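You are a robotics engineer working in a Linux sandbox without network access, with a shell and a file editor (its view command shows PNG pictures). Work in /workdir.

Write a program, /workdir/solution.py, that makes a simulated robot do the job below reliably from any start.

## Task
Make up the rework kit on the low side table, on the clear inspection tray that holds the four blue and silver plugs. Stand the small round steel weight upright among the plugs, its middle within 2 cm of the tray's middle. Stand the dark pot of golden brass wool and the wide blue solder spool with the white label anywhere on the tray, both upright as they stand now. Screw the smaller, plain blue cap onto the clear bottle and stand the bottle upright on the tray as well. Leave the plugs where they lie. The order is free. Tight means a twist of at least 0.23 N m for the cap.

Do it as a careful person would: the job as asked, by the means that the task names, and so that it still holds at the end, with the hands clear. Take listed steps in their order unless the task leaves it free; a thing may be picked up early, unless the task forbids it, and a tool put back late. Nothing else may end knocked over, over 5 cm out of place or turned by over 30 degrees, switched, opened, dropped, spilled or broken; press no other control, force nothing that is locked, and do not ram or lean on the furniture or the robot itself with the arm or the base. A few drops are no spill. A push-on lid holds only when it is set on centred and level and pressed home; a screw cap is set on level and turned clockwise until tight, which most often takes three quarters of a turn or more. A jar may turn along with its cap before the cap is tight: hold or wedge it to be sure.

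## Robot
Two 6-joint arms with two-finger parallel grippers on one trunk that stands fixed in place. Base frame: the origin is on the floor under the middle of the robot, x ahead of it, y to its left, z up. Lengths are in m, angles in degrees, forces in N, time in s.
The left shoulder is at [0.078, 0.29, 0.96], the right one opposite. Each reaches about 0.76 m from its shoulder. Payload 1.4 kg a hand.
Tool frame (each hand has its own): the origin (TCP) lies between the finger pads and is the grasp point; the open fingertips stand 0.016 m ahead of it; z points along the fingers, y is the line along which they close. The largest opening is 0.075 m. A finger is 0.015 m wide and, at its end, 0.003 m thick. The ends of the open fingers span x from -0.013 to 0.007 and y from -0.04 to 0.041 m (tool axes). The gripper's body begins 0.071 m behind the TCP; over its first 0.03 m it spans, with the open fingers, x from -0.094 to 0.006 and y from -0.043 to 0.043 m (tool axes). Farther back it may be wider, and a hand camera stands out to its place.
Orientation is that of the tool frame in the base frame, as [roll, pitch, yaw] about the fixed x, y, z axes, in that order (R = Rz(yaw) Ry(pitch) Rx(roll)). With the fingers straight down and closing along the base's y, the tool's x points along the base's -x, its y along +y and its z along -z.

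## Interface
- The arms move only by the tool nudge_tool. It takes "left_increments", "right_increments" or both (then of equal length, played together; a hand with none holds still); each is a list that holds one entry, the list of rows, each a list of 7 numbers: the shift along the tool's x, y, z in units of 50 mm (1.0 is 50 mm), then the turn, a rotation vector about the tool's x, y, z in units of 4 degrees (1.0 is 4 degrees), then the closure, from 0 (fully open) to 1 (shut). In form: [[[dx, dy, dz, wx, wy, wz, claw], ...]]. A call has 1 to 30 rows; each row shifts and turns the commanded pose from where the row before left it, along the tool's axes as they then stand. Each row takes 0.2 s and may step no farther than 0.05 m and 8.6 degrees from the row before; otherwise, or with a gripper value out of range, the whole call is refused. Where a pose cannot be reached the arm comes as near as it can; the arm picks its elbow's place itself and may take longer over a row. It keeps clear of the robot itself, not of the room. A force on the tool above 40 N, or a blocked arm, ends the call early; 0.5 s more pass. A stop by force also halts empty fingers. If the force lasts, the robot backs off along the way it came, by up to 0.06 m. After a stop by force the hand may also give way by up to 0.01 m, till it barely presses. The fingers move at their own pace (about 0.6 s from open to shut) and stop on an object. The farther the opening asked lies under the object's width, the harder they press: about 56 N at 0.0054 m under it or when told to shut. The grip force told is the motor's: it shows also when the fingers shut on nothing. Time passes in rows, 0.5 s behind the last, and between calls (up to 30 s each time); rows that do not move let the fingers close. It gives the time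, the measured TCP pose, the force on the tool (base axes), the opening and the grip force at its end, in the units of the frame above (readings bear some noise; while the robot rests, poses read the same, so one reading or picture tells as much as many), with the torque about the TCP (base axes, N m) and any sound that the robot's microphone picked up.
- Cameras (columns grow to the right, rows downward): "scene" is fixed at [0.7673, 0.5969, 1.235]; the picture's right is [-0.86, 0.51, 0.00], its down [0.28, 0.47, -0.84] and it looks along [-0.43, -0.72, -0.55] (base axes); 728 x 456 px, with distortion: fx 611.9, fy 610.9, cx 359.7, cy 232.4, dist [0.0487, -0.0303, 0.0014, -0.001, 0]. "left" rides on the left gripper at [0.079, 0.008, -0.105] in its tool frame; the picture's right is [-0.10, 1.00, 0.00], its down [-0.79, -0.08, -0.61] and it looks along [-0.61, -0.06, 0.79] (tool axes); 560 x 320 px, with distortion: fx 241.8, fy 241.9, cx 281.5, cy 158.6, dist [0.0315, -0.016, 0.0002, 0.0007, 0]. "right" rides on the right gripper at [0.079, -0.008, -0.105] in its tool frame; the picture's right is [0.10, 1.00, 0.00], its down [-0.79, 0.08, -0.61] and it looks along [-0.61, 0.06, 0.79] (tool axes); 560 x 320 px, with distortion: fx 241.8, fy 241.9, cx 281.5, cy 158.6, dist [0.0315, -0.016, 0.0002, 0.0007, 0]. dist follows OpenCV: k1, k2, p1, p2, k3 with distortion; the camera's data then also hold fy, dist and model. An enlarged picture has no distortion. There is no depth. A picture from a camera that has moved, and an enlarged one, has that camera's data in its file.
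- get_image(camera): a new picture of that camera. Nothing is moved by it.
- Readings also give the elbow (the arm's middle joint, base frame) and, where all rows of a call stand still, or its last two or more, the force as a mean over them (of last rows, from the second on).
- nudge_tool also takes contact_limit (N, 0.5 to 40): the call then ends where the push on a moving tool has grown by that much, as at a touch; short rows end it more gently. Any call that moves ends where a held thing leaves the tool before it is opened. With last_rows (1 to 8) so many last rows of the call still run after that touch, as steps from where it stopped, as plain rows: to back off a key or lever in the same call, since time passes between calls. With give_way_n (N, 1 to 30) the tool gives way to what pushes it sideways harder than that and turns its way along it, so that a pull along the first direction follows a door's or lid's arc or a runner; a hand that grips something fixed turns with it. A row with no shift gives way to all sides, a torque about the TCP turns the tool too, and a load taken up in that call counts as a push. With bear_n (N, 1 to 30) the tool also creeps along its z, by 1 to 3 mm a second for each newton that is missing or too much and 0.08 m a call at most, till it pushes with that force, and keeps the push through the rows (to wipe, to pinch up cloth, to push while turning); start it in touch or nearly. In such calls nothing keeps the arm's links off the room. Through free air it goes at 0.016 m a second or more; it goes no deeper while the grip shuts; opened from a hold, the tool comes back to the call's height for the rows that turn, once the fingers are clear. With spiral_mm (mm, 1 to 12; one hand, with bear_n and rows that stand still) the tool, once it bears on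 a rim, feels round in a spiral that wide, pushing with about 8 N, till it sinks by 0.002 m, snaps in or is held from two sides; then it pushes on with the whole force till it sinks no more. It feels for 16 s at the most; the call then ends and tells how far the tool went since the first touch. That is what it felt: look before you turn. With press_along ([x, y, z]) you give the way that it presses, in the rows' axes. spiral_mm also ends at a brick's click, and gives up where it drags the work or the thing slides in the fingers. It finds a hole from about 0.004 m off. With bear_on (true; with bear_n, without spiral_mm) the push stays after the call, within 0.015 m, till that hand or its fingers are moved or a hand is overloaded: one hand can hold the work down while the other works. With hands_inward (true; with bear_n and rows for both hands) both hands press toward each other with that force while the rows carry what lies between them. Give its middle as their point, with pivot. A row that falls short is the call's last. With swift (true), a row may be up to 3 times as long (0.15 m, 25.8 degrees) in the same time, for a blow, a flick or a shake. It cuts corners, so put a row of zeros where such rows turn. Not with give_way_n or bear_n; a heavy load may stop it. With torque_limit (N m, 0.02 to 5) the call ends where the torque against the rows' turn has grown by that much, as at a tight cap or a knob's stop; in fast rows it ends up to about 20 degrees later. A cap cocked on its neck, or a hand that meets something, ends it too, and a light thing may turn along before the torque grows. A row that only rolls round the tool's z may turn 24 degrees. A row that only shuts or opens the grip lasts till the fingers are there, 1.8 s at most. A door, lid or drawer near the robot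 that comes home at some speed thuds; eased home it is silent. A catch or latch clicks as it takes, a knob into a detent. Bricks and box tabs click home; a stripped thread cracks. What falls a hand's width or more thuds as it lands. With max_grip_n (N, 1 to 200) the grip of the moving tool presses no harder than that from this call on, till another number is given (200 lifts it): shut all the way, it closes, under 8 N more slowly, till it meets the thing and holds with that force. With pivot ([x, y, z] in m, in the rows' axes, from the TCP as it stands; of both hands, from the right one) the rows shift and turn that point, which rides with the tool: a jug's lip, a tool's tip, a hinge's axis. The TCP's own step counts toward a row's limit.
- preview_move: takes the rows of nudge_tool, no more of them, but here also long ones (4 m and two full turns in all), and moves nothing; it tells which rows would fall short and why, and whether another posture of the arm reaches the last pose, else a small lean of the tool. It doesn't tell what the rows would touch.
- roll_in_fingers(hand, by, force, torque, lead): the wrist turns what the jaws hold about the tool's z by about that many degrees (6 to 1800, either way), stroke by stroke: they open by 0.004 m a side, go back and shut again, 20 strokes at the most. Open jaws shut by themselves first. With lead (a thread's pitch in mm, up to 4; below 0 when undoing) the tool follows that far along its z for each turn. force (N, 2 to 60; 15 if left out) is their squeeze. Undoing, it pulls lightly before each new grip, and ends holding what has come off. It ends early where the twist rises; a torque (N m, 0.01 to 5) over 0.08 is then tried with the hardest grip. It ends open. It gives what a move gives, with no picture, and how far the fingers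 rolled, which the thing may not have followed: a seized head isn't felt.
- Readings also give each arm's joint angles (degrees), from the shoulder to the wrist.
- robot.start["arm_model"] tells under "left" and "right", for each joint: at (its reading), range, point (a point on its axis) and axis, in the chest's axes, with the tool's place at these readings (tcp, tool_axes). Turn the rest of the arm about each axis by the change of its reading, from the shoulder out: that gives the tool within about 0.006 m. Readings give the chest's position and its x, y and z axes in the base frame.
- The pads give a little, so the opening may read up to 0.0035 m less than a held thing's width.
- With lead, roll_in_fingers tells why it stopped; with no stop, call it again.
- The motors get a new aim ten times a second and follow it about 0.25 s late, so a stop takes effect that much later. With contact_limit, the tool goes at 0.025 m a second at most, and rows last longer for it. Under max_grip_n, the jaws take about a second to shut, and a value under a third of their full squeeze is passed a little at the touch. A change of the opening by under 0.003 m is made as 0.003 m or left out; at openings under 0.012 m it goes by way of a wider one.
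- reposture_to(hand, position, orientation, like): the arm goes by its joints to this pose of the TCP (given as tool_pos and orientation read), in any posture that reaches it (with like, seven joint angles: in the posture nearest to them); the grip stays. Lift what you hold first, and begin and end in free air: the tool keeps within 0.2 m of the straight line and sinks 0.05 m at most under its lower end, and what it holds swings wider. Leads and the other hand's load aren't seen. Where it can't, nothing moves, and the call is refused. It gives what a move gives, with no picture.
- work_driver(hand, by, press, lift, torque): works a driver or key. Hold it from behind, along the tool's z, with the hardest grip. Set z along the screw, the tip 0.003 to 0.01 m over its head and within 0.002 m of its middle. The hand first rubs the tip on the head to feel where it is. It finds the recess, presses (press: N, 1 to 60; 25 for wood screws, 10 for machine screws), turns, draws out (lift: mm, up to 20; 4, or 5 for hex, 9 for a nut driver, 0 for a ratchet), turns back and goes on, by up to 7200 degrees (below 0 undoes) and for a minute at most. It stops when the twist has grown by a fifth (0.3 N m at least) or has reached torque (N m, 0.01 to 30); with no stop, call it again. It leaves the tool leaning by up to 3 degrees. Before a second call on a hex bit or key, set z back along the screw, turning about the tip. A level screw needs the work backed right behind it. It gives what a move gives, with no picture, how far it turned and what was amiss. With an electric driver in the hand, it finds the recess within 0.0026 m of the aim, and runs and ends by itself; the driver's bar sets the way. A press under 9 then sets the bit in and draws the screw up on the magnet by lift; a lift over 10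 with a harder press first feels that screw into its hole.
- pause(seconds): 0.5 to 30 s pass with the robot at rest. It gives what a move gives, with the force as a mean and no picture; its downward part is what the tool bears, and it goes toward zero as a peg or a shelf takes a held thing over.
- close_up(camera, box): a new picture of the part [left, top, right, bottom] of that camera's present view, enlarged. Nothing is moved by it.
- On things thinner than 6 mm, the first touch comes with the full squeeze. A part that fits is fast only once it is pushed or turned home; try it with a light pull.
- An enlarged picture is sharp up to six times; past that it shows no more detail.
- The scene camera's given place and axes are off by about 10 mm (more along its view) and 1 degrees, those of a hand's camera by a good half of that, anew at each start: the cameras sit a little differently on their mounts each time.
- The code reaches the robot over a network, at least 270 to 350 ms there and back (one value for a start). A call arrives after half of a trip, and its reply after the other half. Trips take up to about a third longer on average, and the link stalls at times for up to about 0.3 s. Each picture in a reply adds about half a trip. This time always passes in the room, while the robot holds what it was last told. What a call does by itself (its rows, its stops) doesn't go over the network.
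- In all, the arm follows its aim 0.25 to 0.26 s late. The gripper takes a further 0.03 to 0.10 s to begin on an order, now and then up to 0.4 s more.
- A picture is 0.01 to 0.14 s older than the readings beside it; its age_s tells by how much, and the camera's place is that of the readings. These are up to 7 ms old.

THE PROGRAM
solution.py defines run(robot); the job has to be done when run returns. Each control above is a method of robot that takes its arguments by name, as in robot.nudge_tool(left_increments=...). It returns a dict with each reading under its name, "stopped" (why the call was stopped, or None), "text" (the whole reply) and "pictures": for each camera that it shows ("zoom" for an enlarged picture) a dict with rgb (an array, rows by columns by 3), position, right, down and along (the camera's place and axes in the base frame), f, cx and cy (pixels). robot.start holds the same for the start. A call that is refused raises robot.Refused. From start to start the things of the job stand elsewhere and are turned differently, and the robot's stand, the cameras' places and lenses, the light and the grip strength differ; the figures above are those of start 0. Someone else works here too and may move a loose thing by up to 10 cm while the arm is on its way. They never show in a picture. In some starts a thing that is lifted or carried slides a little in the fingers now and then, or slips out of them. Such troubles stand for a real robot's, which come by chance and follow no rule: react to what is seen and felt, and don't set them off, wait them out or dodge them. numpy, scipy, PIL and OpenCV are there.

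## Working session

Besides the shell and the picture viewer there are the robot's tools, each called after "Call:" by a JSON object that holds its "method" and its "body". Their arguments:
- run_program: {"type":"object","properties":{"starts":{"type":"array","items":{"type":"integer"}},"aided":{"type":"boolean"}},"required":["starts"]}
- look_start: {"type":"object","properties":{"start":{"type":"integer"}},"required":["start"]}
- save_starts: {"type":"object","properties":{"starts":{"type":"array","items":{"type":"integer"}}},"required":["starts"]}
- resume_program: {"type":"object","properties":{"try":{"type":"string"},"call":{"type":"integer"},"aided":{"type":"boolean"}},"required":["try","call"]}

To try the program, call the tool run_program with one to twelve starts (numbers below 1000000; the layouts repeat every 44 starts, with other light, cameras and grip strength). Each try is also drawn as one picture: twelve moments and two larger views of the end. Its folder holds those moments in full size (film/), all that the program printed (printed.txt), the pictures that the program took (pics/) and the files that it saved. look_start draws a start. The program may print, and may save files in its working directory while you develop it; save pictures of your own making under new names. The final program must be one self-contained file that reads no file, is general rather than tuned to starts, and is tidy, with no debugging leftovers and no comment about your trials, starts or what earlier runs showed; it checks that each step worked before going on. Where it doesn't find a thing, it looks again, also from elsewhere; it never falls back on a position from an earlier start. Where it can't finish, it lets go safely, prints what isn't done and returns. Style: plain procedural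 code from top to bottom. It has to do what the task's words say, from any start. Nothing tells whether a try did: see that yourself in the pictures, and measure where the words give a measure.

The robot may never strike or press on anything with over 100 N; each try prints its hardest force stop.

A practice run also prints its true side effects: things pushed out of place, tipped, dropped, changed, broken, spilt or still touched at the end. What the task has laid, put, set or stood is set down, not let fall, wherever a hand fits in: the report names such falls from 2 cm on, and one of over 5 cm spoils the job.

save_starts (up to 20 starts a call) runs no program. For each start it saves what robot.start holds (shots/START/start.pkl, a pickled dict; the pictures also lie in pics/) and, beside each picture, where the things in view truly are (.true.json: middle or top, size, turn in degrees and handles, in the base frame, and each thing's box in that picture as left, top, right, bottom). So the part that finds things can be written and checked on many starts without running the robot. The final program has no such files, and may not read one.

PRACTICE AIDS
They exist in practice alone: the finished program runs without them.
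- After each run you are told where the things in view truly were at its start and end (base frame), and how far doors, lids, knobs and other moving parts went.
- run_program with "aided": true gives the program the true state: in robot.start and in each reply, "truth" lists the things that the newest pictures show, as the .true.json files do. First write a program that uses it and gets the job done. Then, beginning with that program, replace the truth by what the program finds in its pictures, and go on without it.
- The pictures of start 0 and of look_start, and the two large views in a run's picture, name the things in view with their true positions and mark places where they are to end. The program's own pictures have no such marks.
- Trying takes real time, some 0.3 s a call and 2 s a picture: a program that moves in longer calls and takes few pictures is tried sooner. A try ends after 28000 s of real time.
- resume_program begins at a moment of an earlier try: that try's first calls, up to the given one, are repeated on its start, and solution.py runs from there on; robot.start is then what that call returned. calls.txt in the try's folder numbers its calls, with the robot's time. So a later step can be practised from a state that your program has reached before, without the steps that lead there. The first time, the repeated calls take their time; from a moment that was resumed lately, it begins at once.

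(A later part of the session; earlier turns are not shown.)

Call:
{"method": "run_program", "body": {"starts": [64,65,66,67,68,69,70,71,72,73,74,75], "aided": true}}

```text
start 64: the program ran to its end; ended at 712 s after 336 calls; force stops 0; side effects: none; picture: runs/051_start64/film.png
truly, at the start (base frame, m): test weight middle [0.489, -0.018, 0.682], turned 66.0 degrees; parts tray middle [0.69, 0.023, 0.668], turned 124.0 degrees; brass wool pot middle [0.419, -0.082, 0.678], turned 53.0 degrees; solder spool middle [0.54, -0.134, 0.68], turned -114.0 degrees; brine bottle middle [0.519, -0.313, 0.728], turned -132.0 degrees; cap middle [0.485, -0.202, 0.673], turned 135.0 degrees
truly, at the end (base frame, m): test weight middle [0.689, 0.022, 0.692], turned 79.0 degrees; parts tray middle [0.687, 0.025, 0.668], turned 124.0 degrees; brass wool pot middle [0.681, 0.129, 0.682], turned 76.0 degrees; solder spool middle [0.701, -0.088, 0.684], turned -115.0 degrees; brine bottle middle [0.593, 0.075, 0.732], turned -70.0 degrees
The cap binds at over 0.5 N m after 436 degrees.
The kit is made up.

start 65: the program ran to its end; ended at 721 s after 357 calls; force stops 0; side effects: none; picture: runs/051_start65/film.png
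truly, at the start (base frame, m): test weight middle [0.432, 0.133, 0.682], turned -39.0 degrees; parts tray middle [0.669, -0.059, 0.668], turned 87.0 degrees; brass wool pot middle [0.474, -0.05, 0.678], turned 81.0 degrees; solder spool middle [0.366, -0.109, 0.68], turned -88.0 degrees; brine bottle middle [0.497, -0.166, 0.728], turned -109.0 degrees; cap middle [0.388, -0.03, 0.673], turned 90.0 degrees; data plug middle [0.612, -0.096, 0.674], turned 177.0 degrees; inspection machine take-up spool middle [0.649, 0.08, 1.175], turned to 0.0 degrees (shut 0.0, open 360.0); data plug middle [0.616, -0.016, 0.674], turned 177.0 degrees
truly, at the end (base frame, m): test weight middle [0.671, -0.059, 0.692], turned -92.0 degrees; parts tray middle [0.669, -0.059, 0.668], turned 87.0 degrees; brass wool pot middle [0.631, -0.153, 0.682], turned 58.0 degrees; solder spool middle [0.625, 0.045, 0.684], turned -131.0 degrees; brine bottle middle [0.728, 0.038, 0.732], turned -105.0 degrees
truly, parts that move: inspection machine take-up spool turns from 0 (shut) to 360 (open) degrees: 0 at the start, 0 to 0 on the way, 0 at the end
#225 SHORT right row 9 (row 9: the arm would meet the other arm; short by 0.001 m and 4.0 degrees)
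#226 SHORT right row 1 (row 1: the arm would meet the other arm; short by 0.001 m and 5.0 degrees)
#231 SHORT right row 9 (row 9: the arm would meet the other arm; short by 0.0 m and 4.0 degrees)
#232 SHORT right row 1 (row 1: the arm would meet the other arm; short by 0.001 m and 5.0 degrees)
#237 SHORT right row 7 (row 7: the arm would meet the other arm; short by 0.001 m and 4.0 degrees)
#238 SHORT right row 1 (row 1: the arm would meet the other arm; short by 0.001 m and 5.0 degrees)
The cap binds at over 0.5 N m after 436 degrees.
The kit is made up.

start 66: the program ran to its end; ended at 569 s after 289 calls; force stops 0; side effects: none; picture: runs/051_start66/film.png
truly, at the start (base frame, m): test weight middle [0.32, 0.154, 0.682], turned -17.0 degrees; parts tray middle [0.612, -0.001, 0.668], turned 92.0 degrees; brass wool pot middle [0.441, 0.122, 0.678], turned -62.0 degrees; solder spool middle [0.45, -0.016, 0.68], turned 180.0 degrees; brine bottle middle [0.385, -0.114, 0.728], turned -161.0 degrees; cap middle [0.35, 0.009, 0.673], turned 90.0 degrees; data plug middle [0.559, -0.043, 0.674], turned -178.0 degrees; data plug middle [0.555, 0.037, 0.674], turned -178.0 degrees; data plug middle [0.669, -0.039, 0.674], turned -178.0 degrees; inspection machine take-up spool middle [0.649, -0.02, 1.175], turned to 0.0 degrees (shut 0.0, open 360.0); data plug middle [0.665, 0.041, 0.674], turned -178.0 degrees
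truly, at the end (base frame, m): test weight middle [0.615, 0.001, 0.692], turned -41.0 degrees; parts tray middle [0.612, -0.001, 0.668], turned 92.0 degrees; brass wool pot middle [0.662, 0.101, 0.682], turned -95.0 degrees; solder spool middle [0.568, -0.104, 0.684], turned -179.0 degrees; brine bottle middle [0.558, 0.097, 0.732], turned -136.0 degrees; cap middle [0.558, 0.097, 0.792], turned 29.0 degrees
truly, parts that move: inspection machine take-up spool turns from 0 (shut) to 360 (open) degrees: 0 at the start, 0 to 0 on the way, 0 at the end
The cap binds at over 0.5 N m after 437 degrees.
The kit is made up.

start 67: the program ran to its end; ended at 754 s after 226 calls; force stops 0; side effects: brine bottle tipped; check weight tipped; out tray was pushed out of place; insp plug was pushed out of place; insp plug was pushed out of place; insp plug was pushed out of place; picture: runs/051_start67/film.png
truly, at the start (base frame, m): test weight middle [0.406, 0.068, 0.682], turned -137.0 degrees; parts tray middle [0.643, 0.105, 0.668], turned 135.0 degrees; brass wool pot middle [0.485, 0.042, 0.678], turned 22.0 degrees; solder spool middle [0.547, -0.025, 0.68], turned -135.0 degrees; brine bottle middle [0.539, -0.164, 0.728], turned 93.0 degrees; cap middle [0.459, -0.078, 0.673], turned 135.0 degrees; data plug middle [0.576, 0.095, 0.674], turned -135.0 degrees; data plug middle [0.653, 0.173, 0.674], turned -135.0 degrees; data plug middle [0.632, 0.038, 0.674], turned -135.0 degrees; inspection machine take-up spool middle [0.685, 0.303, 1.175], turned to 0.0 degrees (shut 0.0, open 360.0); data plug middle [0.71, 0.116, 0.674], turned -135.0 degrees
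truly, at the end (base frame, m): test weight middle [0.408, 0.034, 0.676], turned 127.0 degrees; parts tray middle [0.728, -0.122, 0.713], turned 135.0 degrees; brass wool pot middle [0.667, -0.106, 0.714], turned 6.0 degrees; solder spool middle [0.474, -0.055, 0.68], turned -154.0 degrees; brine bottle middle [0.587, -0.379, 0.035], turned 172.0 degrees; cap middle [0.432, -0.093, 0.673], turned 150.0 degrees
truly, parts that move: inspection machine take-up spool turns from 0 (shut) to 360 (open) degrees: 0 at the start, 0 to 0 on the way, 0 at the end
#23 STOP stopped in row 1 (left hand): the held thing left the tool; the commanded pose is now the measured one
The weight has slipped out of the left hand.
#77 STOP stopped in row 10 (left hand): the held thing left the tool; the commanded pose is now the measured one
The pot has slipped out of the left hand.
The cap is not seen where it was.
The spool is not seen where it was.
The tray is not seen where it was.
The cap is not seen where it was.
The bottle is not seen where it was.
The tray is not seen where it was.
The tray could not be found.
Not done: standing the weight among the plugs.
Not done: standing the pot on the tray.
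Not done: standing the spool on the tray.
Not done: screwing the cap tight.
Not done: standing the bottle on the tray.

start 68: the program ran to its end; ended at 706 s after 359 calls; force stops 0; side effects: none; picture: runs/051_start68/film.png
truly, at the start (base frame, m): test weight middle [0.332, -0.103, 0.682], turned -76.0 degrees; parts tray middle [0.621, 0.03, 0.668], turned 135.0 degrees; brass wool pot middle [0.469, -0.049, 0.678], turned -134.0 degrees; solder spool middle [0.525, -0.101, 0.68], turned -135.0 degrees; brine bottle middle [0.51, -0.24, 0.728], turned 168.0 degrees; cap middle [0.437, -0.154, 0.673], turned 135.0 degrees; data plug middle [0.554, 0.019, 0.674], turned -135.0 degrees
truly, at the end (base frame, m): test weight middle [0.622, 0.029, 0.692], turned -14.0 degrees; parts tray middle [0.621, 0.03, 0.668], turned 135.0 degrees; brass wool pot middle [0.59, 0.135, 0.682], turned -111.0 degrees; solder spool middle [0.521, 0.059, 0.684], turned -134.0 degrees; brine bottle middle [0.649, -0.075, 0.732], turned -179.0 degrees; inspection machine take-up spool middle [0.473, 0.233, 1.175], turned to 0.0 degrees (shut 0.0, open 360.0)
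truly, parts that move: inspection machine take-up spool turns from 0 (shut) to 360 (open) degrees: 0 at the start, 0 to 0 on the way, 0 at the end
The cap binds at over 0.5 N m after 434 degrees.
The kit is made up.

start 69: the program ran to its end; ended at 720 s after 323 calls; force stops 0; side effects: none; picture: runs/051_start69/film.png
truly, at the start (base frame, m): test weight middle [0.392, 0.17, 0.682], turned 15.0 degrees; parts tray middle [0.64, 0.002, 0.668], turned 84.0 degrees; brass wool pot middle [0.422, 0.09, 0.678], turned 97.0 degrees; solder spool middle [0.459, -0.005, 0.68], turned 180.0 degrees; brine bottle middle [0.436, -0.11, 0.728], turned -14.0 degrees; cap middle [0.359, 0.02, 0.673], turned 90.0 degrees; data plug middle [0.581, -0.032, 0.674], turned 174.0 degrees; data plug middle [0.589, 0.047, 0.674], turned 174.0 degrees; data plug middle [0.691, -0.043, 0.674], turned 174.0 degrees
truly, at the end (base frame, m): test weight middle [0.644, 0.005, 0.692], turned -15.0 degrees; parts tray middle [0.64, 0.002, 0.668], turned 84.0 degrees; brass wool pot middle [0.583, -0.091, 0.682], turned 80.0 degrees; solder spool middle [0.598, 0.106, 0.684], turned -139.0 degrees; brine bottle middle [0.705, 0.095, 0.732], turned 11.0 degrees
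The weight is seen in another place.
#74 STOP stopped in row 8 (right hand): the held thing left the tool; the commanded pose is now the measured one
The pot has slipped out of the right hand.
The cap binds at over 0.5 N m after 437 degrees.
The kit is made up.

start 70: the program ran to its end; ended at 624 s after 317 calls; force stops 0; side effects: none; picture: runs/051_start70/film.png
truly, at the start (base frame, m): test weight middle [0.438, 0.142, 0.682], turned 85.0 degrees; parts tray middle [0.61, 0.018, 0.668], turned 90.0 degrees; brass wool pot middle [0.356, 0.181, 0.678], turned 93.0 degrees; solder spool middle [0.45, -0.007, 0.68], turned 180.0 degrees; brine bottle middle [0.34, -0.109, 0.728], turned 155.0 degrees; cap middle [0.35, 0.018, 0.673], turned 90.0 degrees; data plug middle [0.555, -0.022, 0.674], turned 180.0 degrees; data plug middle [0.555, 0.058, 0.674], turned 180.0 degrees; inspection machine take-up spool middle [0.649, 0.03, 1.175], turned to 0.0 degrees (shut 0.0, open 360.0); data plug middle [0.665, -0.022, 0.674], turned -180.0 degrees
truly, at the end (base frame, m): test weight middle [0.611, 0.016, 0.692], turned 72.0 degrees; parts tray middle [0.61, 0.018, 0.668], turned 90.0 degrees; brass wool pot middle [0.663, 0.119, 0.682], turned 100.0 degrees; solder spool middle [0.558, 0.117, 0.684], turned 172.0 degrees; brine bottle middle [0.565, -0.085, 0.732], turned 171.0 degrees; cap middle [0.565, -0.085, 0.792], turned 21.0 degrees
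truly, parts that move: inspection machine take-up spool turns from 0 (shut) to 360 (open) degrees: 0 at the start, 0 to 0 on the way, 0 at the end
#92 STOP stopped in row 4 (left hand): the held thing left the tool; the commanded pose is now the measured one
The spool has slipped out of the left hand.
The cap binds at over 0.5 N m after 434 degrees.
The kit is made up.

start 71: the program ran to its end; ended at 606 s after 293 calls; force stops 0; side effects: none; picture: runs/051_start71/film.png
truly, at the start (base frame, m): test weight middle [0.43, 0.184, 0.682], turned 81.0 degrees; parts tray middle [0.66, -0.006, 0.668], turned 81.0 degrees; brass wool pot middle [0.448, 0.082, 0.678], turned 9.0 degrees; solder spool middle [0.468, -0.002, 0.68], turned -11.0 degrees; brine bottle middle [0.472, -0.113, 0.728], turned 72.0 degrees; cap middle [0.373, 0.02, 0.673], turned 90.0 degrees; data plug middle [0.6, -0.037, 0.674], turned 171.0 degrees; data plug middle [0.612, 0.042, 0.674], turned 171.0 degrees; data plug middle [0.708, -0.054, 0.674], turned 171.0 degrees
truly, at the end (base frame, m): test weight middle [0.662, -0.006, 0.692], turned 55.0 degrees; parts tray middle [0.66, -0.006, 0.668], turned 81.0 degrees; brass wool pot middle [0.626, 0.114, 0.682], turned -9.0 degrees; solder spool middle [0.599, -0.093, 0.684], turned 79.0 degrees; brine bottle middle [0.73, 0.082, 0.732], turned 98.0 degrees
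truly, parts that move: inspection machine take-up spool turns from 0 (shut) to 360 (open) degrees: 0 at the start, 0 to 0 on the way, 0 at the end
The cap binds at over 0.5 N m after 435 degrees.
#286 SHORT left  row 1 (row 1: the arm is stretched; short by 0.0 m and 4.0 degrees)
The kit is made up.

start 72: the program ran to its end; ended at 814 s after 405 calls; force stops 0; side effects: none; picture: runs/051_start72/film.png
truly, at the start (base frame, m): test weight middle [0.4, 0.067, 0.682], turned 97.0 degrees; parts tray middle [0.633, 0.125, 0.668], turned 140.0 degrees; brass wool pot middle [0.489, -0.008, 0.678], turned -135.0 degrees; solder spool middle [0.549, -0.054, 0.68], turned -135.0 degrees; brine bottle middle [0.592, -0.155, 0.728], turned 43.0 degrees; cap middle [0.46, -0.107, 0.673], turned 135.0 degrees; data plug middle [0.567, 0.109, 0.674], turned -130.0 degrees; data plug middle [0.628, 0.057, 0.674], turned -130.0 degrees
truly, at the end (base frame, m): test weight middle [0.632, 0.119, 0.692], turned 155.0 degrees; parts tray middle [0.633, 0.125, 0.668], turned 140.0 degrees; brass wool pot middle [0.676, 0.019, 0.682], turned -100.0 degrees; solder spool middle [0.529, 0.147, 0.684], turned -118.0 degrees; brine bottle middle [0.6, 0.22, 0.732], turned 119.0 degrees; cap middle [0.6, 0.22, 0.792], turned 84.0 degrees
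#94 STOP stopped in row 5 (left hand): the held thing left the tool; the commanded pose is now the measured one
The spool has slipped out of the left hand.
The cap binds at over 0.5 N m after 431 degrees.
#362 STOP stopped in row 4 (left hand): the held thing left the tool; the commanded pose is now the measured one
The capped bottle has slipped out of the left hand.
The kit is made up.

start 73: the program ran to its end; ended at 716 s after 355 calls; force stops 0; side effects: none; picture: runs/051_start73/film.png
truly, at the start (base frame, m): test weight middle [0.449, 0.07, 0.682], turned 90.0 degrees; parts tray middle [0.617, -0.03, 0.668], turned 90.0 degrees; brass wool pot middle [0.358, 0.054, 0.678], turned -89.0 degrees; solder spool middle [0.457, -0.055, 0.68], turned 180.0 degrees; brine bottle middle [0.447, -0.14, 0.728], turned 90.0 degrees; cap middle [0.357, -0.03, 0.673], turned 90.0 degrees; data plug middle [0.562, -0.07, 0.674], turned 180.0 degrees; data plug middle [0.562, 0.01, 0.674], turned 180.0 degrees; data plug middle [0.672, -0.07, 0.674], turned -180.0 degrees; data plug middle [0.672, 0.01, 0.674], turned 180.0 degrees
truly, at the end (base frame, m): test weight middle [0.621, -0.029, 0.692], turned 99.0 degrees; parts tray middle [0.617, -0.03, 0.668], turned 90.0 degrees; brass wool pot middle [0.565, -0.129, 0.682], turned -177.0 degrees; solder spool middle [0.57, 0.066, 0.684], turned -173.0 degrees; brine bottle middle [0.66, 0.072, 0.732], turned 117.0 degrees; data plug middle [0.562, -0.07, 0.674], turned -180.0 degrees; data plug middle [0.562, 0.01, 0.674], turned -180.0 degrees
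truly, parts that move: inspection machine take-up spool turns from 0 (shut) to 360 (open) degrees: 0 at the start, 0 to 0 on the way, 0 at the end
#22 STOP stopped in row 4 (left hand): the held thing left the tool; the commanded pose is now the measured one
The weight has slipped out of the left hand.
The cap binds at over 0.5 N m after 433 degrees.
The kit is made up.

start 74: the program ran to its end; ended at 583 s after 283 calls; force stops 0; side effects: none; picture: runs/051_start74/film.png
truly, at the start (base frame, m): test weight middle [0.398, -0.015, 0.682], turned 148.0 degrees; parts tray middle [0.66, -0.122, 0.668], turned 90.0 degrees; brass wool pot middle [0.499, 0.018, 0.678], turned 139.0 degrees; solder spool middle [0.5, -0.147, 0.68], turned 180.0 degrees; brine bottle middle [0.455, -0.259, 0.728], turned -13.0 degrees; cap middle [0.4, -0.122, 0.673], turned 90.0 degrees
truly, at the end (base frame, m): test weight middle [0.661, -0.119, 0.692], turned 84.0 degrees; parts tray middle [0.66, -0.122, 0.668], turned 90.0 degrees; brass wool pot middle [0.613, -0.013, 0.682], turned 127.0 degrees; solder spool middle [0.613, -0.221, 0.684], turned -172.0 degrees; brine bottle middle [0.716, -0.031, 0.732], turned 6.0 degrees; data plug middle [0.605, -0.162, 0.674], turned -180.0 degrees; data plug middle [0.605, -0.082, 0.674], turned -180.0 degrees
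truly, parts that move: inspection machine take-up spool turns from 0 (shut) to 360 (open) degrees: 0 at the start, 0 to 0 on the way, 0 at the end
The cap binds at over 0.5 N m after 435 degrees.
#233 SHORT right row 1 (row 1: the arm can't take that pose from this posture; short by 0.0 m and 3.0 degrees)
The kit is made up.

start 75: the program ran to its end; ended at 661 s after 341 calls; force stops 0; side effects: none; picture: runs/051_start75/film.png
truly, at the start (base frame, m): test weight middle [0.408, 0.124, 0.682], turned -162.0 degrees; parts tray middle [0.669, -0.017, 0.668], turned 80.0 degrees; brass wool pot middle [0.405, 0.045, 0.678], turned 34.0 degrees; solder spool middle [0.486, -0.055, 0.68], turned 180.0 degrees; brine bottle middle [0.465, -0.163, 0.728], turned 102.0 degrees; cap middle [0.386, -0.03, 0.673], turned 90.0 degrees; data plug middle [0.608, -0.047, 0.674], turned 170.0 degrees; data plug middle [0.621, 0.032, 0.674], turned 170.0 degrees; data plug middle [0.717, -0.066, 0.674], turned 170.0 degrees
truly, at the end (base frame, m): test weight middle [0.67, -0.02, 0.692], turned -137.0 degrees; parts tray middle [0.669, -0.017, 0.668], turned 80.0 degrees; brass wool pot middle [0.635, 0.088, 0.682], turned 38.0 degrees; solder spool middle [0.604, -0.107, 0.684], turned -177.0 degrees; brine bottle middle [0.736, 0.072, 0.732], turned 120.0 degrees
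truly, parts that move: inspection machine take-up spool turns from 0 (shut) to 360 (open) degrees: 0 at the start, 0 to 0 on the way, 0 at the end
The cap binds at over 0.5 N m after 437 degrees.
The kit is made up.
```

```bash
cd /workdir && cat runs/051_start67/log.txt | cut -c1-260
```

```text
#0 search spool 1 views reach 0.36 -> 0.32 [535. -35. 660.] lean 0 1s
#0 search pot 1 views reach 0.36 -> 0.36 [472.  34. 660.] lean 0 0s
#0 search cap 1 views reach 0.36 -> 0.35 [445. -89. 660.] lean 0 0s
#0 search tray 1 views reach 0.30 -> 0.40 [634.  98. 660.] lean 0 0s
#4 search tray 5 views reach 0.12 -> 2.17 [634.3 109.4 660. ] lean 0 3s
#4-4 search_machine() -> 1.11 [ 676.9  306.1 1175. ] 9s 
#4-5 travel(left [224. 343. 910. -46.  28.]) -> True 1s 
#5-6 travel(right [ 224. -344.  910.   48.   28.]) -> True 1s 
#9 search tray 5 views reach 0.12 -> 2.24 [629.6 109.3 660. ] lean 0 3s
#9-9 search_machine() -> 1.73 [ 670.2  305.1 1175. ] 13s 
#9 search bottle 5 views reach 0.36 -> 1.38 [ 530.7 -159.1  660. ] lean 0 4s
#9 search weight 5 views reach 0.36 -> 1.16 [398.7  71.9 660. ] lean 0 3s
#9-9 find_lost() -> True 0s 
#0-9 survey() -> None 41s cap[-9  4  0] spo[-9  4  0] pot[-9  4  1] wei[-8  4  0] bot[-10   5   0] tra[-11   4   0]
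#9-9 plan_carry(weight) -> left [397.  71. 682. -35.  30.] None 1s 
#10-11 travel(left [381.  83. 734. -35.  30.]) -> True 1s 
#14 search tray 3 views reach 0.12 -> 1.32 [628.3 109.2 660. ] lean 0 1s
#11-14 review() -> True s:bcpstw l:cpstw r:bcpstw 2s cap[-8  4  0] spo[-9  4  0] pot[-8  4  1] wei[-8  4  0] bot[-10   5   0] tra[-11   4   0]
#9-14 come_over(left weight [397.  71. 682. -35.  30.]) -> [22.  0.] 3s 
#14-20 go_in(left weight [  0.   0.  23. -35.  30.]) -> True 0s 
#9-22 take_up(left weight [397.  71. 682. -35.  30.]) -> True 3s 
#23 STOP stopped in row 1 (left hand): the held thing left the tool; the commanded pose is now the measured one
The weight has slipped out of the left hand.
#22-23 travel(left [634. 108. 735. -11.  30.]) -> False 2s 
#22-23 set_down(left weight tray) -> False 2s 
#9-23 do_step(weight) -> False 6s 
#23-24 travel(left [224. 343. 910. -50.  28.]) -> True 1s 
#28 search tray 3 views reach 0.12 -> 1.37 [632.7 109.2 660. ] lean 0 1s
#25-28 review() -> True s:bcpst l:bcpst r:bcpst 2s cap[-8  4  0] spo[-9  4  0] pot[-8  4  1] bot[-10   5   0] tra[-10   4   0]
#31 search weight 3 views reach 0.36 -> 0.44 [403.4  65.7 675.8] lean 90 8s
#31-32 travel(right [357.  33. 784.  48.  15.]) -> True 1s 
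#35 search weight 3 views reach 0.36 -> 0.28 [401.9  65.7 675.8] lean 90 8s
#35-36 travel(right [ 224. -344.  910.   45.   28.]) -> True 1s 
#36-37 travel(left [377.  86. 794. -34.   0.]) -> True 1s 
#40 search weight 3 views reach 0.36 -> 0.33 [403.4  68.1 675.8] lean 90 9s
#40-41 travel(left [224. 343. 910. -50.  28.]) -> True 1s 
#41-42 travel(right [388. -58. 794.  36.   0.]) -> True 1s 
#45 search weight 3 views reach 0.36 -> 0.32 [402.4  66.1 675.8] lean 90 7s
#45-46 travel(right [ 224. -344.  910.   45.   28.]) -> True 1s 
#46-47 travel(left [494.  97. 794. -25.   0.]) -> True 1s 
#50 search weight 3 views reach 0.36 -> 0.35 [423.8  50.4 675.8] lean 90 7s
#50-51 travel(left [224. 343. 910. -50.  28.]) -> True 1s 
#51-53 travel(right [347. 146. 784.  57.  15.]) -> True 1s 
#56 search weight 3 views reach 0.36 -> 0.22 [ 481.9 -138.2  660. ] lean 0 6s
#56-58 travel(right [ 224. -344.  910.   45.   28.]) -> True 1s 
#58-59 travel(left [266.  72. 794. -61.   0.]) -> True 0s 
#62 search weight 3 views reach 0.36 -> 0.47 [400.9  66.1 675.8] lean 90 7s
#62-63 travel(left [224. 343. 910. -52.  28.]) -> True 0s 
#28-63 find_lost() -> True 62s 
#63-63 plan_carry(pot) -> left [476.  46. 683.  -6.  30.] None 1s 
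#64-65 travel(left [456.  48. 735.  -6.  30.]) -> True 0s 
#68 search tray 3 views reach 0.12 -> 1.29 [627.9 110.2 660. ] lean 0 1s
#65-68 review() -> True s:bcpstw l:bcpstw r:bcpstw 2s cap[-8  4  0] spo[-9  4  0] pot[-9  5  1] wei[-26  19  23] bot[-9  6  0] tra[-11   5   0]
#63-68 come_over(left pot [476.  46. 683.  -6.  30.]) -> [22.  0.] 2s 
#68-74 go_in(left pot [ 0.  0. 23. -6. 30.]) -> True 0s 
#63-76 take_up(left pot [476.  46. 683.  -6.  30.]) -> True 3s 
#77 STOP stopped in row 10 (left hand): the held thing left the tool; the commanded pose is now the measured one
The pot has slipped out of the left hand.
#76-77 travel(left [600. 215. 727.  -9.  29.]) -> False 1s 
#76-77 set_down(left pot tray) -> False 2s 
#63-77 do_step(pot) -> False 11s 
#77-78 travel(left [224. 343. 910. -52.  28.]) -> True 0s 
#82 search tray 3 views reach 0.12 -> 1.34 [632.  109.9 660. ] lean 0 1s
#79-82 review() -> True s:bcstw l:bcstw r:bcstw 1s cap[-8  4  0] spo[-9  4  0] wei[-25  19  23] bot[-9  5  0] tra[-10   4   0]
#85 search pot 3 views reach 0.36 -> 1.04 [525.2 167.6 664. ] lean 0 5s
#82-85 find_lost() -> True 6s 
#85-85 plan_carry(weight) -> None 2s 
#86-87 travel(left [420.  51. 733. -41.   0.]) -> True 0s 
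#90 search weight 3 views reach 0.12 -> 0.40 [401.4  64.5 675.8] lean 90 1s
#90 search tray 3 views reach 0.12 -> 1.22 [632. 110. 660.] lean 0 1s
#87-90 review() -> True s:bcpst l:pstw r:bcstw 2s cap[-8  4  0] spo[-9  4  0] pot[-10   4   0] wei[-26  19  23] bot[-9  5  0] tra[-10   4   0]
#85-90 come_over(left weight [420.  51. 681. -41.   0.]) -> [22.  0.] 3s 
#90-96 go_in(left weight [ 17. -16.   4. -41.   0.]) -> True 0s 
#85-98 take_up(left weight [420.  51. 681. -41.   0.]) -> True 3s 
#98-99 travel(left [ 400.   40.  721. -143.    0.]) -> True 1s 
#116 touch -37.2 8.9 weight est [-217.9  -57.1   16.9] true [-236.  -71.   -6.] F [1.1, -1.8, 5.5]
#85-118 do_step(weight) -> False 10s 
#118-120 travel(left [224. 343. 910. -49.  28.]) -> True 0s 
#124 search tray 3 views reach 0.12 -> 1.38 [631.9 110.  660. ] lean 0 1s
#121-124 review() -> True s:bcpstw l:bcpstw r:bcpstw 1s cap[-9  4  0] spo[-9  4  0] pot[-10   4   0] wei[ 9 18 22] bot[-9  5  0] tra[-10   4  -1]
#124-124 find_lost() -> True 0s 
#124-124 plan_carry(pot) -> right [524. 168. 686.  57.  46.] None 1s 
#125-127 travel(right [509. 144. 738.  57.  46.]) -> True 0s 
#130 search tray 3 views reach 0.12 -> 1.35 [632.  110.2 660. ] lean 0 1s
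#127-130 review() -> True s:bcpstw l:bcpstw r:pt 1s cap[-8  4  0] spo[-9  4  0] pot[-10   4   0] wei[ 9 18 22] bot[-9  5  0] tra[-10   4  -1]
#124-130 come_over(right pot [524. 168. 686.  57.  46.]) -> [22.  0.] 2s 
#130-139 go_in(right pot [ 0.  0. 23. 57. 46.]) -> True 0s 
#124-141 take_up(right pot [524. 168. 686.  57.  46.]) -> True 2s 
#141-142 travel(right [522. 142. 723.  11.  44.]) -> True 1s 
#145 search cap 3 views reach 0.12 -> 0.34 [429.8 -85.5 660. ] lean 0 0s
The cap is not seen where it was.
#145 search spool 3 views reach 0.12 -> 0.23 [472.2 -47.3 660. ] lean 0 0s
The spool is not seen where it was.
#145 search weight 3 views reach 0.12 -> 0.33 [416.5  51.8 675.8] lean 90 1s
#145 search tray 3 views reach 0.12 -> 0.08 [698.2   0.5 660. ] lean 0 1s
The tray is not seen where it was.
#142-145 review() -> False s:bpw l:bpw r:p 4s pot[-9  5  1] wei[10 18 22] bot[-7 10  0]
#148 search tray 3 views reach 0.30 -> 0.13 [812.2  -3.5 660. ] lean 0 2s
#148 search spool 3 views reach 0.36 -> 0.22 [472.2 -47.3 660. ] lean 0 2s
#148 search cap 3 views reach 0.36 -> 0.30 [429.8 -85.5 660. ] lean 0 1s
#148-149 travel(left [294. 155. 808. -56.  45.]) -> True 1s 
#150 search tray 4 views reach 0.30 -> 0.21 [800.2  16.5 660. ] lean 0 3s
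#150 search spool 4 views reach 0.36 -> 0.04 [472.2 -44.3 660. ] lean 0 2s
#150 search cap 4 views reach 0.36 -> 0.22 [429.8 -82.5 660. ] lean 0 2s
#150-151 travel(left [294. 155. 808. -56.  45.]) -> True 1s 
#152 search tray 5 views reach 0.30 -> 0.30 [812.2  20.5 660. ] lean 0 5s
#152 search spool 5 views reach 0.36 -> 0.30 [472.2 -44.3 660. ] lean 0 3s
#152 search cap 5 views reach 0.36 -> 0.42 [429.8 -82.5 660. ] lean 0 2s
#153 search tray 5 views reach 0.30 -> 0.54 [722.2   0.5 660. ] lean 0 4s
#153 search spool 5 views reach 0.36 -> 0.61 [472.2 -41.3 660. ] lean 0 13s
#153 search cap 5 views reach 0.36 -> 0.67 [504.4 -95.2 666.1] lean 15 9s
#153-154 travel(left [224. 343. 910. -50.  28.]) -> True 1s 
#145-154 find_lost() -> True 52s 
#155 ['heard: thud, thud']
#154-156 travel(right [ 670. -108.  721.   49.   45.]) -> True 1s 
#159 search cap 3 views reach 0.12 -> 0.10 [424.8 -87.6 660. ] lean 0 1s
The cap is not seen where it was.
#159 search spool 3 views reach 0.12 -> 0.28 [473.3 -40.7 660. ] lean 0 0s
#159 search weight 3 views reach 0.12 -> 0.31 [428.9  50.2 675.8] lean 90 2s
#159 search bottle 3 views reach 0.12 -> 0.15 [ 580.6 -212.9  660. ] lean 0 0s
The bottle is not seen where it was.
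#159 search tray 3 views reach 0.12 -> -0.00 [609.8  -7.4 660. ] lean 0 1s
The tray is not seen where it was.
#156-159 review() -> False s:w l:ps r:p 5s spo[-1 14  0] pot[-1 13 -1] wei[10 18 22]
#162 search tray 3 views reach 0.30 -> -0.04 [943.8 -25.4 660. ] lean 0 2s
#162 search cap 3 views reach 0.36 -> 0.19 [427.8 -84.6 660. ] lean 0 5s
#162 search bottle 3 views reach 0.36 -> 0.32 [ 724.6 -332.9  660. ] lean 0 2s
#162-163 travel(left [410. -12. 871. -42.  15.]) -> True 1s 
#166 search tray 3 views reach 0.30 -> -0.05 [607.8   0.6 660. ] lean 0 2s
#166 search cap 3 views reach 0.36 -> 0.22 [430.8 -84.6 660. ] lean 0 5s
#166 search bottle 3 views reach 0.36 -> 0.36 [ 724.6 -332.9  660. ] lean 0 2s
#166-167 travel(left [410. -12. 871. -42.  15.]) -> True 1s 
#170 search tray 3 views reach 0.30 -> -0.08 [607.8   0.6 660. ] lean 0 2s
#170 search cap 3 views reach 0.36 -> 0.21 [430.8 -84.6 660. ] lean 0 5s
#170 search bottle 3 views reach 0.36 -> 0.36 [ 724.6 -332.9  660. ] lean 0 2s
#170-171 travel(left [361. -42. 874. -49.  30.]) -> True 1s 
#174 search tray 3 views reach 0.30 -> 0.02 [607.8  -3.4 660. ] lean 0 2s
#174 search cap 3 views reach 0.36 -> 0.27 [430.8 -81.6 660. ] lean 0 6s
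#174 search bottle 3 views reach 0.36 -> 0.22 [229.6  15.1 660. ] lean 0 9s
#174-175 travel(left [431.  48. 874. -35.  30.]) -> True 1s 
#178 search tray 3 views reach 0.30 -> 0.01 [607.8  -3.4 660. ] lean 0 2s
#178 search cap 3 views reach 0.36 -> 0.20 [430.8 -84.6 660. ] lean 0 5s
#178 search bottle 3 views reach 0.36 -> 0.36 [ 724.6 -332.9  660. ] lean 0 7s
#178-179 travel(left [382.  91. 871. -33.  15.]) -> True 1s 
#182 search tray 3 views reach 0.30 -> -0.03 [899.8 -73.4 660. ] lean 0 2s
#182 search cap 3 views reach 0.36 -> 0.25 [427.8 -84.6 660. ] lean 0 5s
#182 search bottle 3 views reach 0.36 -> 0.38 [ 509.3 -242.8  694.3] lean 90 8s
#182-183 travel(left [350. -71. 784. -52.  15.]) -> True 1s 
#186 search tray 3 views reach 0.30 -> 0.07 [ 943.8 -121.4  660. ] lean 0 2s
#186 search cap 3 views reach 0.36 -> 0.30 [430.8 -81.6 660. ] lean 0 5s
#186-187 travel(left [224. 343. 910. -62.  28.]) -> True 1s 
#159-187 find_lost() -> False 89s 
#141-187 set_down(right pot tray) -> False 153s 
#124-187 do_step(pot) -> False 159s 
#187-187 set_down(right pot) -> False 0s 
#194 touch -11.6 8.0 pot est [-34.5 -99.7  42.4] true [-47.   10.    0.5] F [-4.3, -0.7, 2.4]
#196-197 travel(right [ 224. -344.  910.   37.   28.]) -> True 1s 
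#200 search spool 3 views reach 0.12 -> 0.57 [471.5 -45.3 660. ] lean 0 0s
#200 search weight 3 views reach 0.12 -> 0.50 [422.   58.8 675.8] lean 90 1s
#200 search bottle 3 views reach 0.12 -> -0.15 [ 625.2 -269.9  660. ] lean 0 1s
#197-200 review() -> True s:bpw l:s r:psw 3s spo[ 1 13  0] pot[0 4 7] wei[11 19 22] bot[-76 133 734]
#203 search tray 3 views reach 0.30 -> -0.15 [535.8 -81.4 660. ] lean 0 2s
#203 search cap 3 views reach 0.36 -> 0.57 [427.8 -84.6 660. ] lean 0 4s
#203-204 travel(right [595. -51. 796.  24.  30.]) -> True 1s 
#205 search tray 4 views reach 0.30 -> -0.27 [615.8  -9.4 660. ] lean 0 3s
#205-206 travel(right [ 224. -344.  910.   37.   28.]) -> True 0s 
#206-208 travel(left [595.  54. 796. -25.  30.]) -> True 1s 
#209 search tray 5 views reach 0.30 -> -0.13 [607.8  -9.4 660. ] lean 0 3s
#209-210 travel(left [224. 343. 910. -55.  28.]) -> True 0s 
#210-211 travel(right [ 599. -151.  796.   15.   30.]) -> True 0s 
#212 search tray 5 views reach 0.30 -> -0.05 [643.8 -33.4 660. ] lean 0 4s
#212-213 travel(right [ 224. -344.  910.   37.   28.]) -> True 1s 
#213-215 travel(left [681.  70. 759. -21.  45.]) -> True 1s 
#216 search tray 5 views reach 0.30 -> -0.13 [ 439.8 -129.4  660. ] lean 0 4s
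#216-218 travel(left [224. 343. 910. -55.  28.]) -> True 1s 
#218-220 travel(right [561.  34. 759.  33.  45.]) -> True 0s 
#221 search tray 5 views reach 0.30 -> -0.06 [611.8 -13.4 660. ] lean 0 3s
#221-223 travel(right [ 224. -344.  910.   37.   28.]) -> True 1s 
#223-224 travel(left [517.  25. 765. -31.  30.]) -> True 1s 
#225 search tray 5 views reach 0.30 -> 0.01 [619.8  -3.4 660. ] lean 0 4s
#225-226 travel(left [224. 343. 910. -55.  28.]) -> True 1s 
#200-226 find_lost() -> False 34s 
The tray could not be found.
Not done: standing the weight among the plugs.
Not done: standing the pot on the tray.
Not done: standing the spool on the tray.
Not done: screwing the cap tight.
Not done: standing the bottle on the tray.
```

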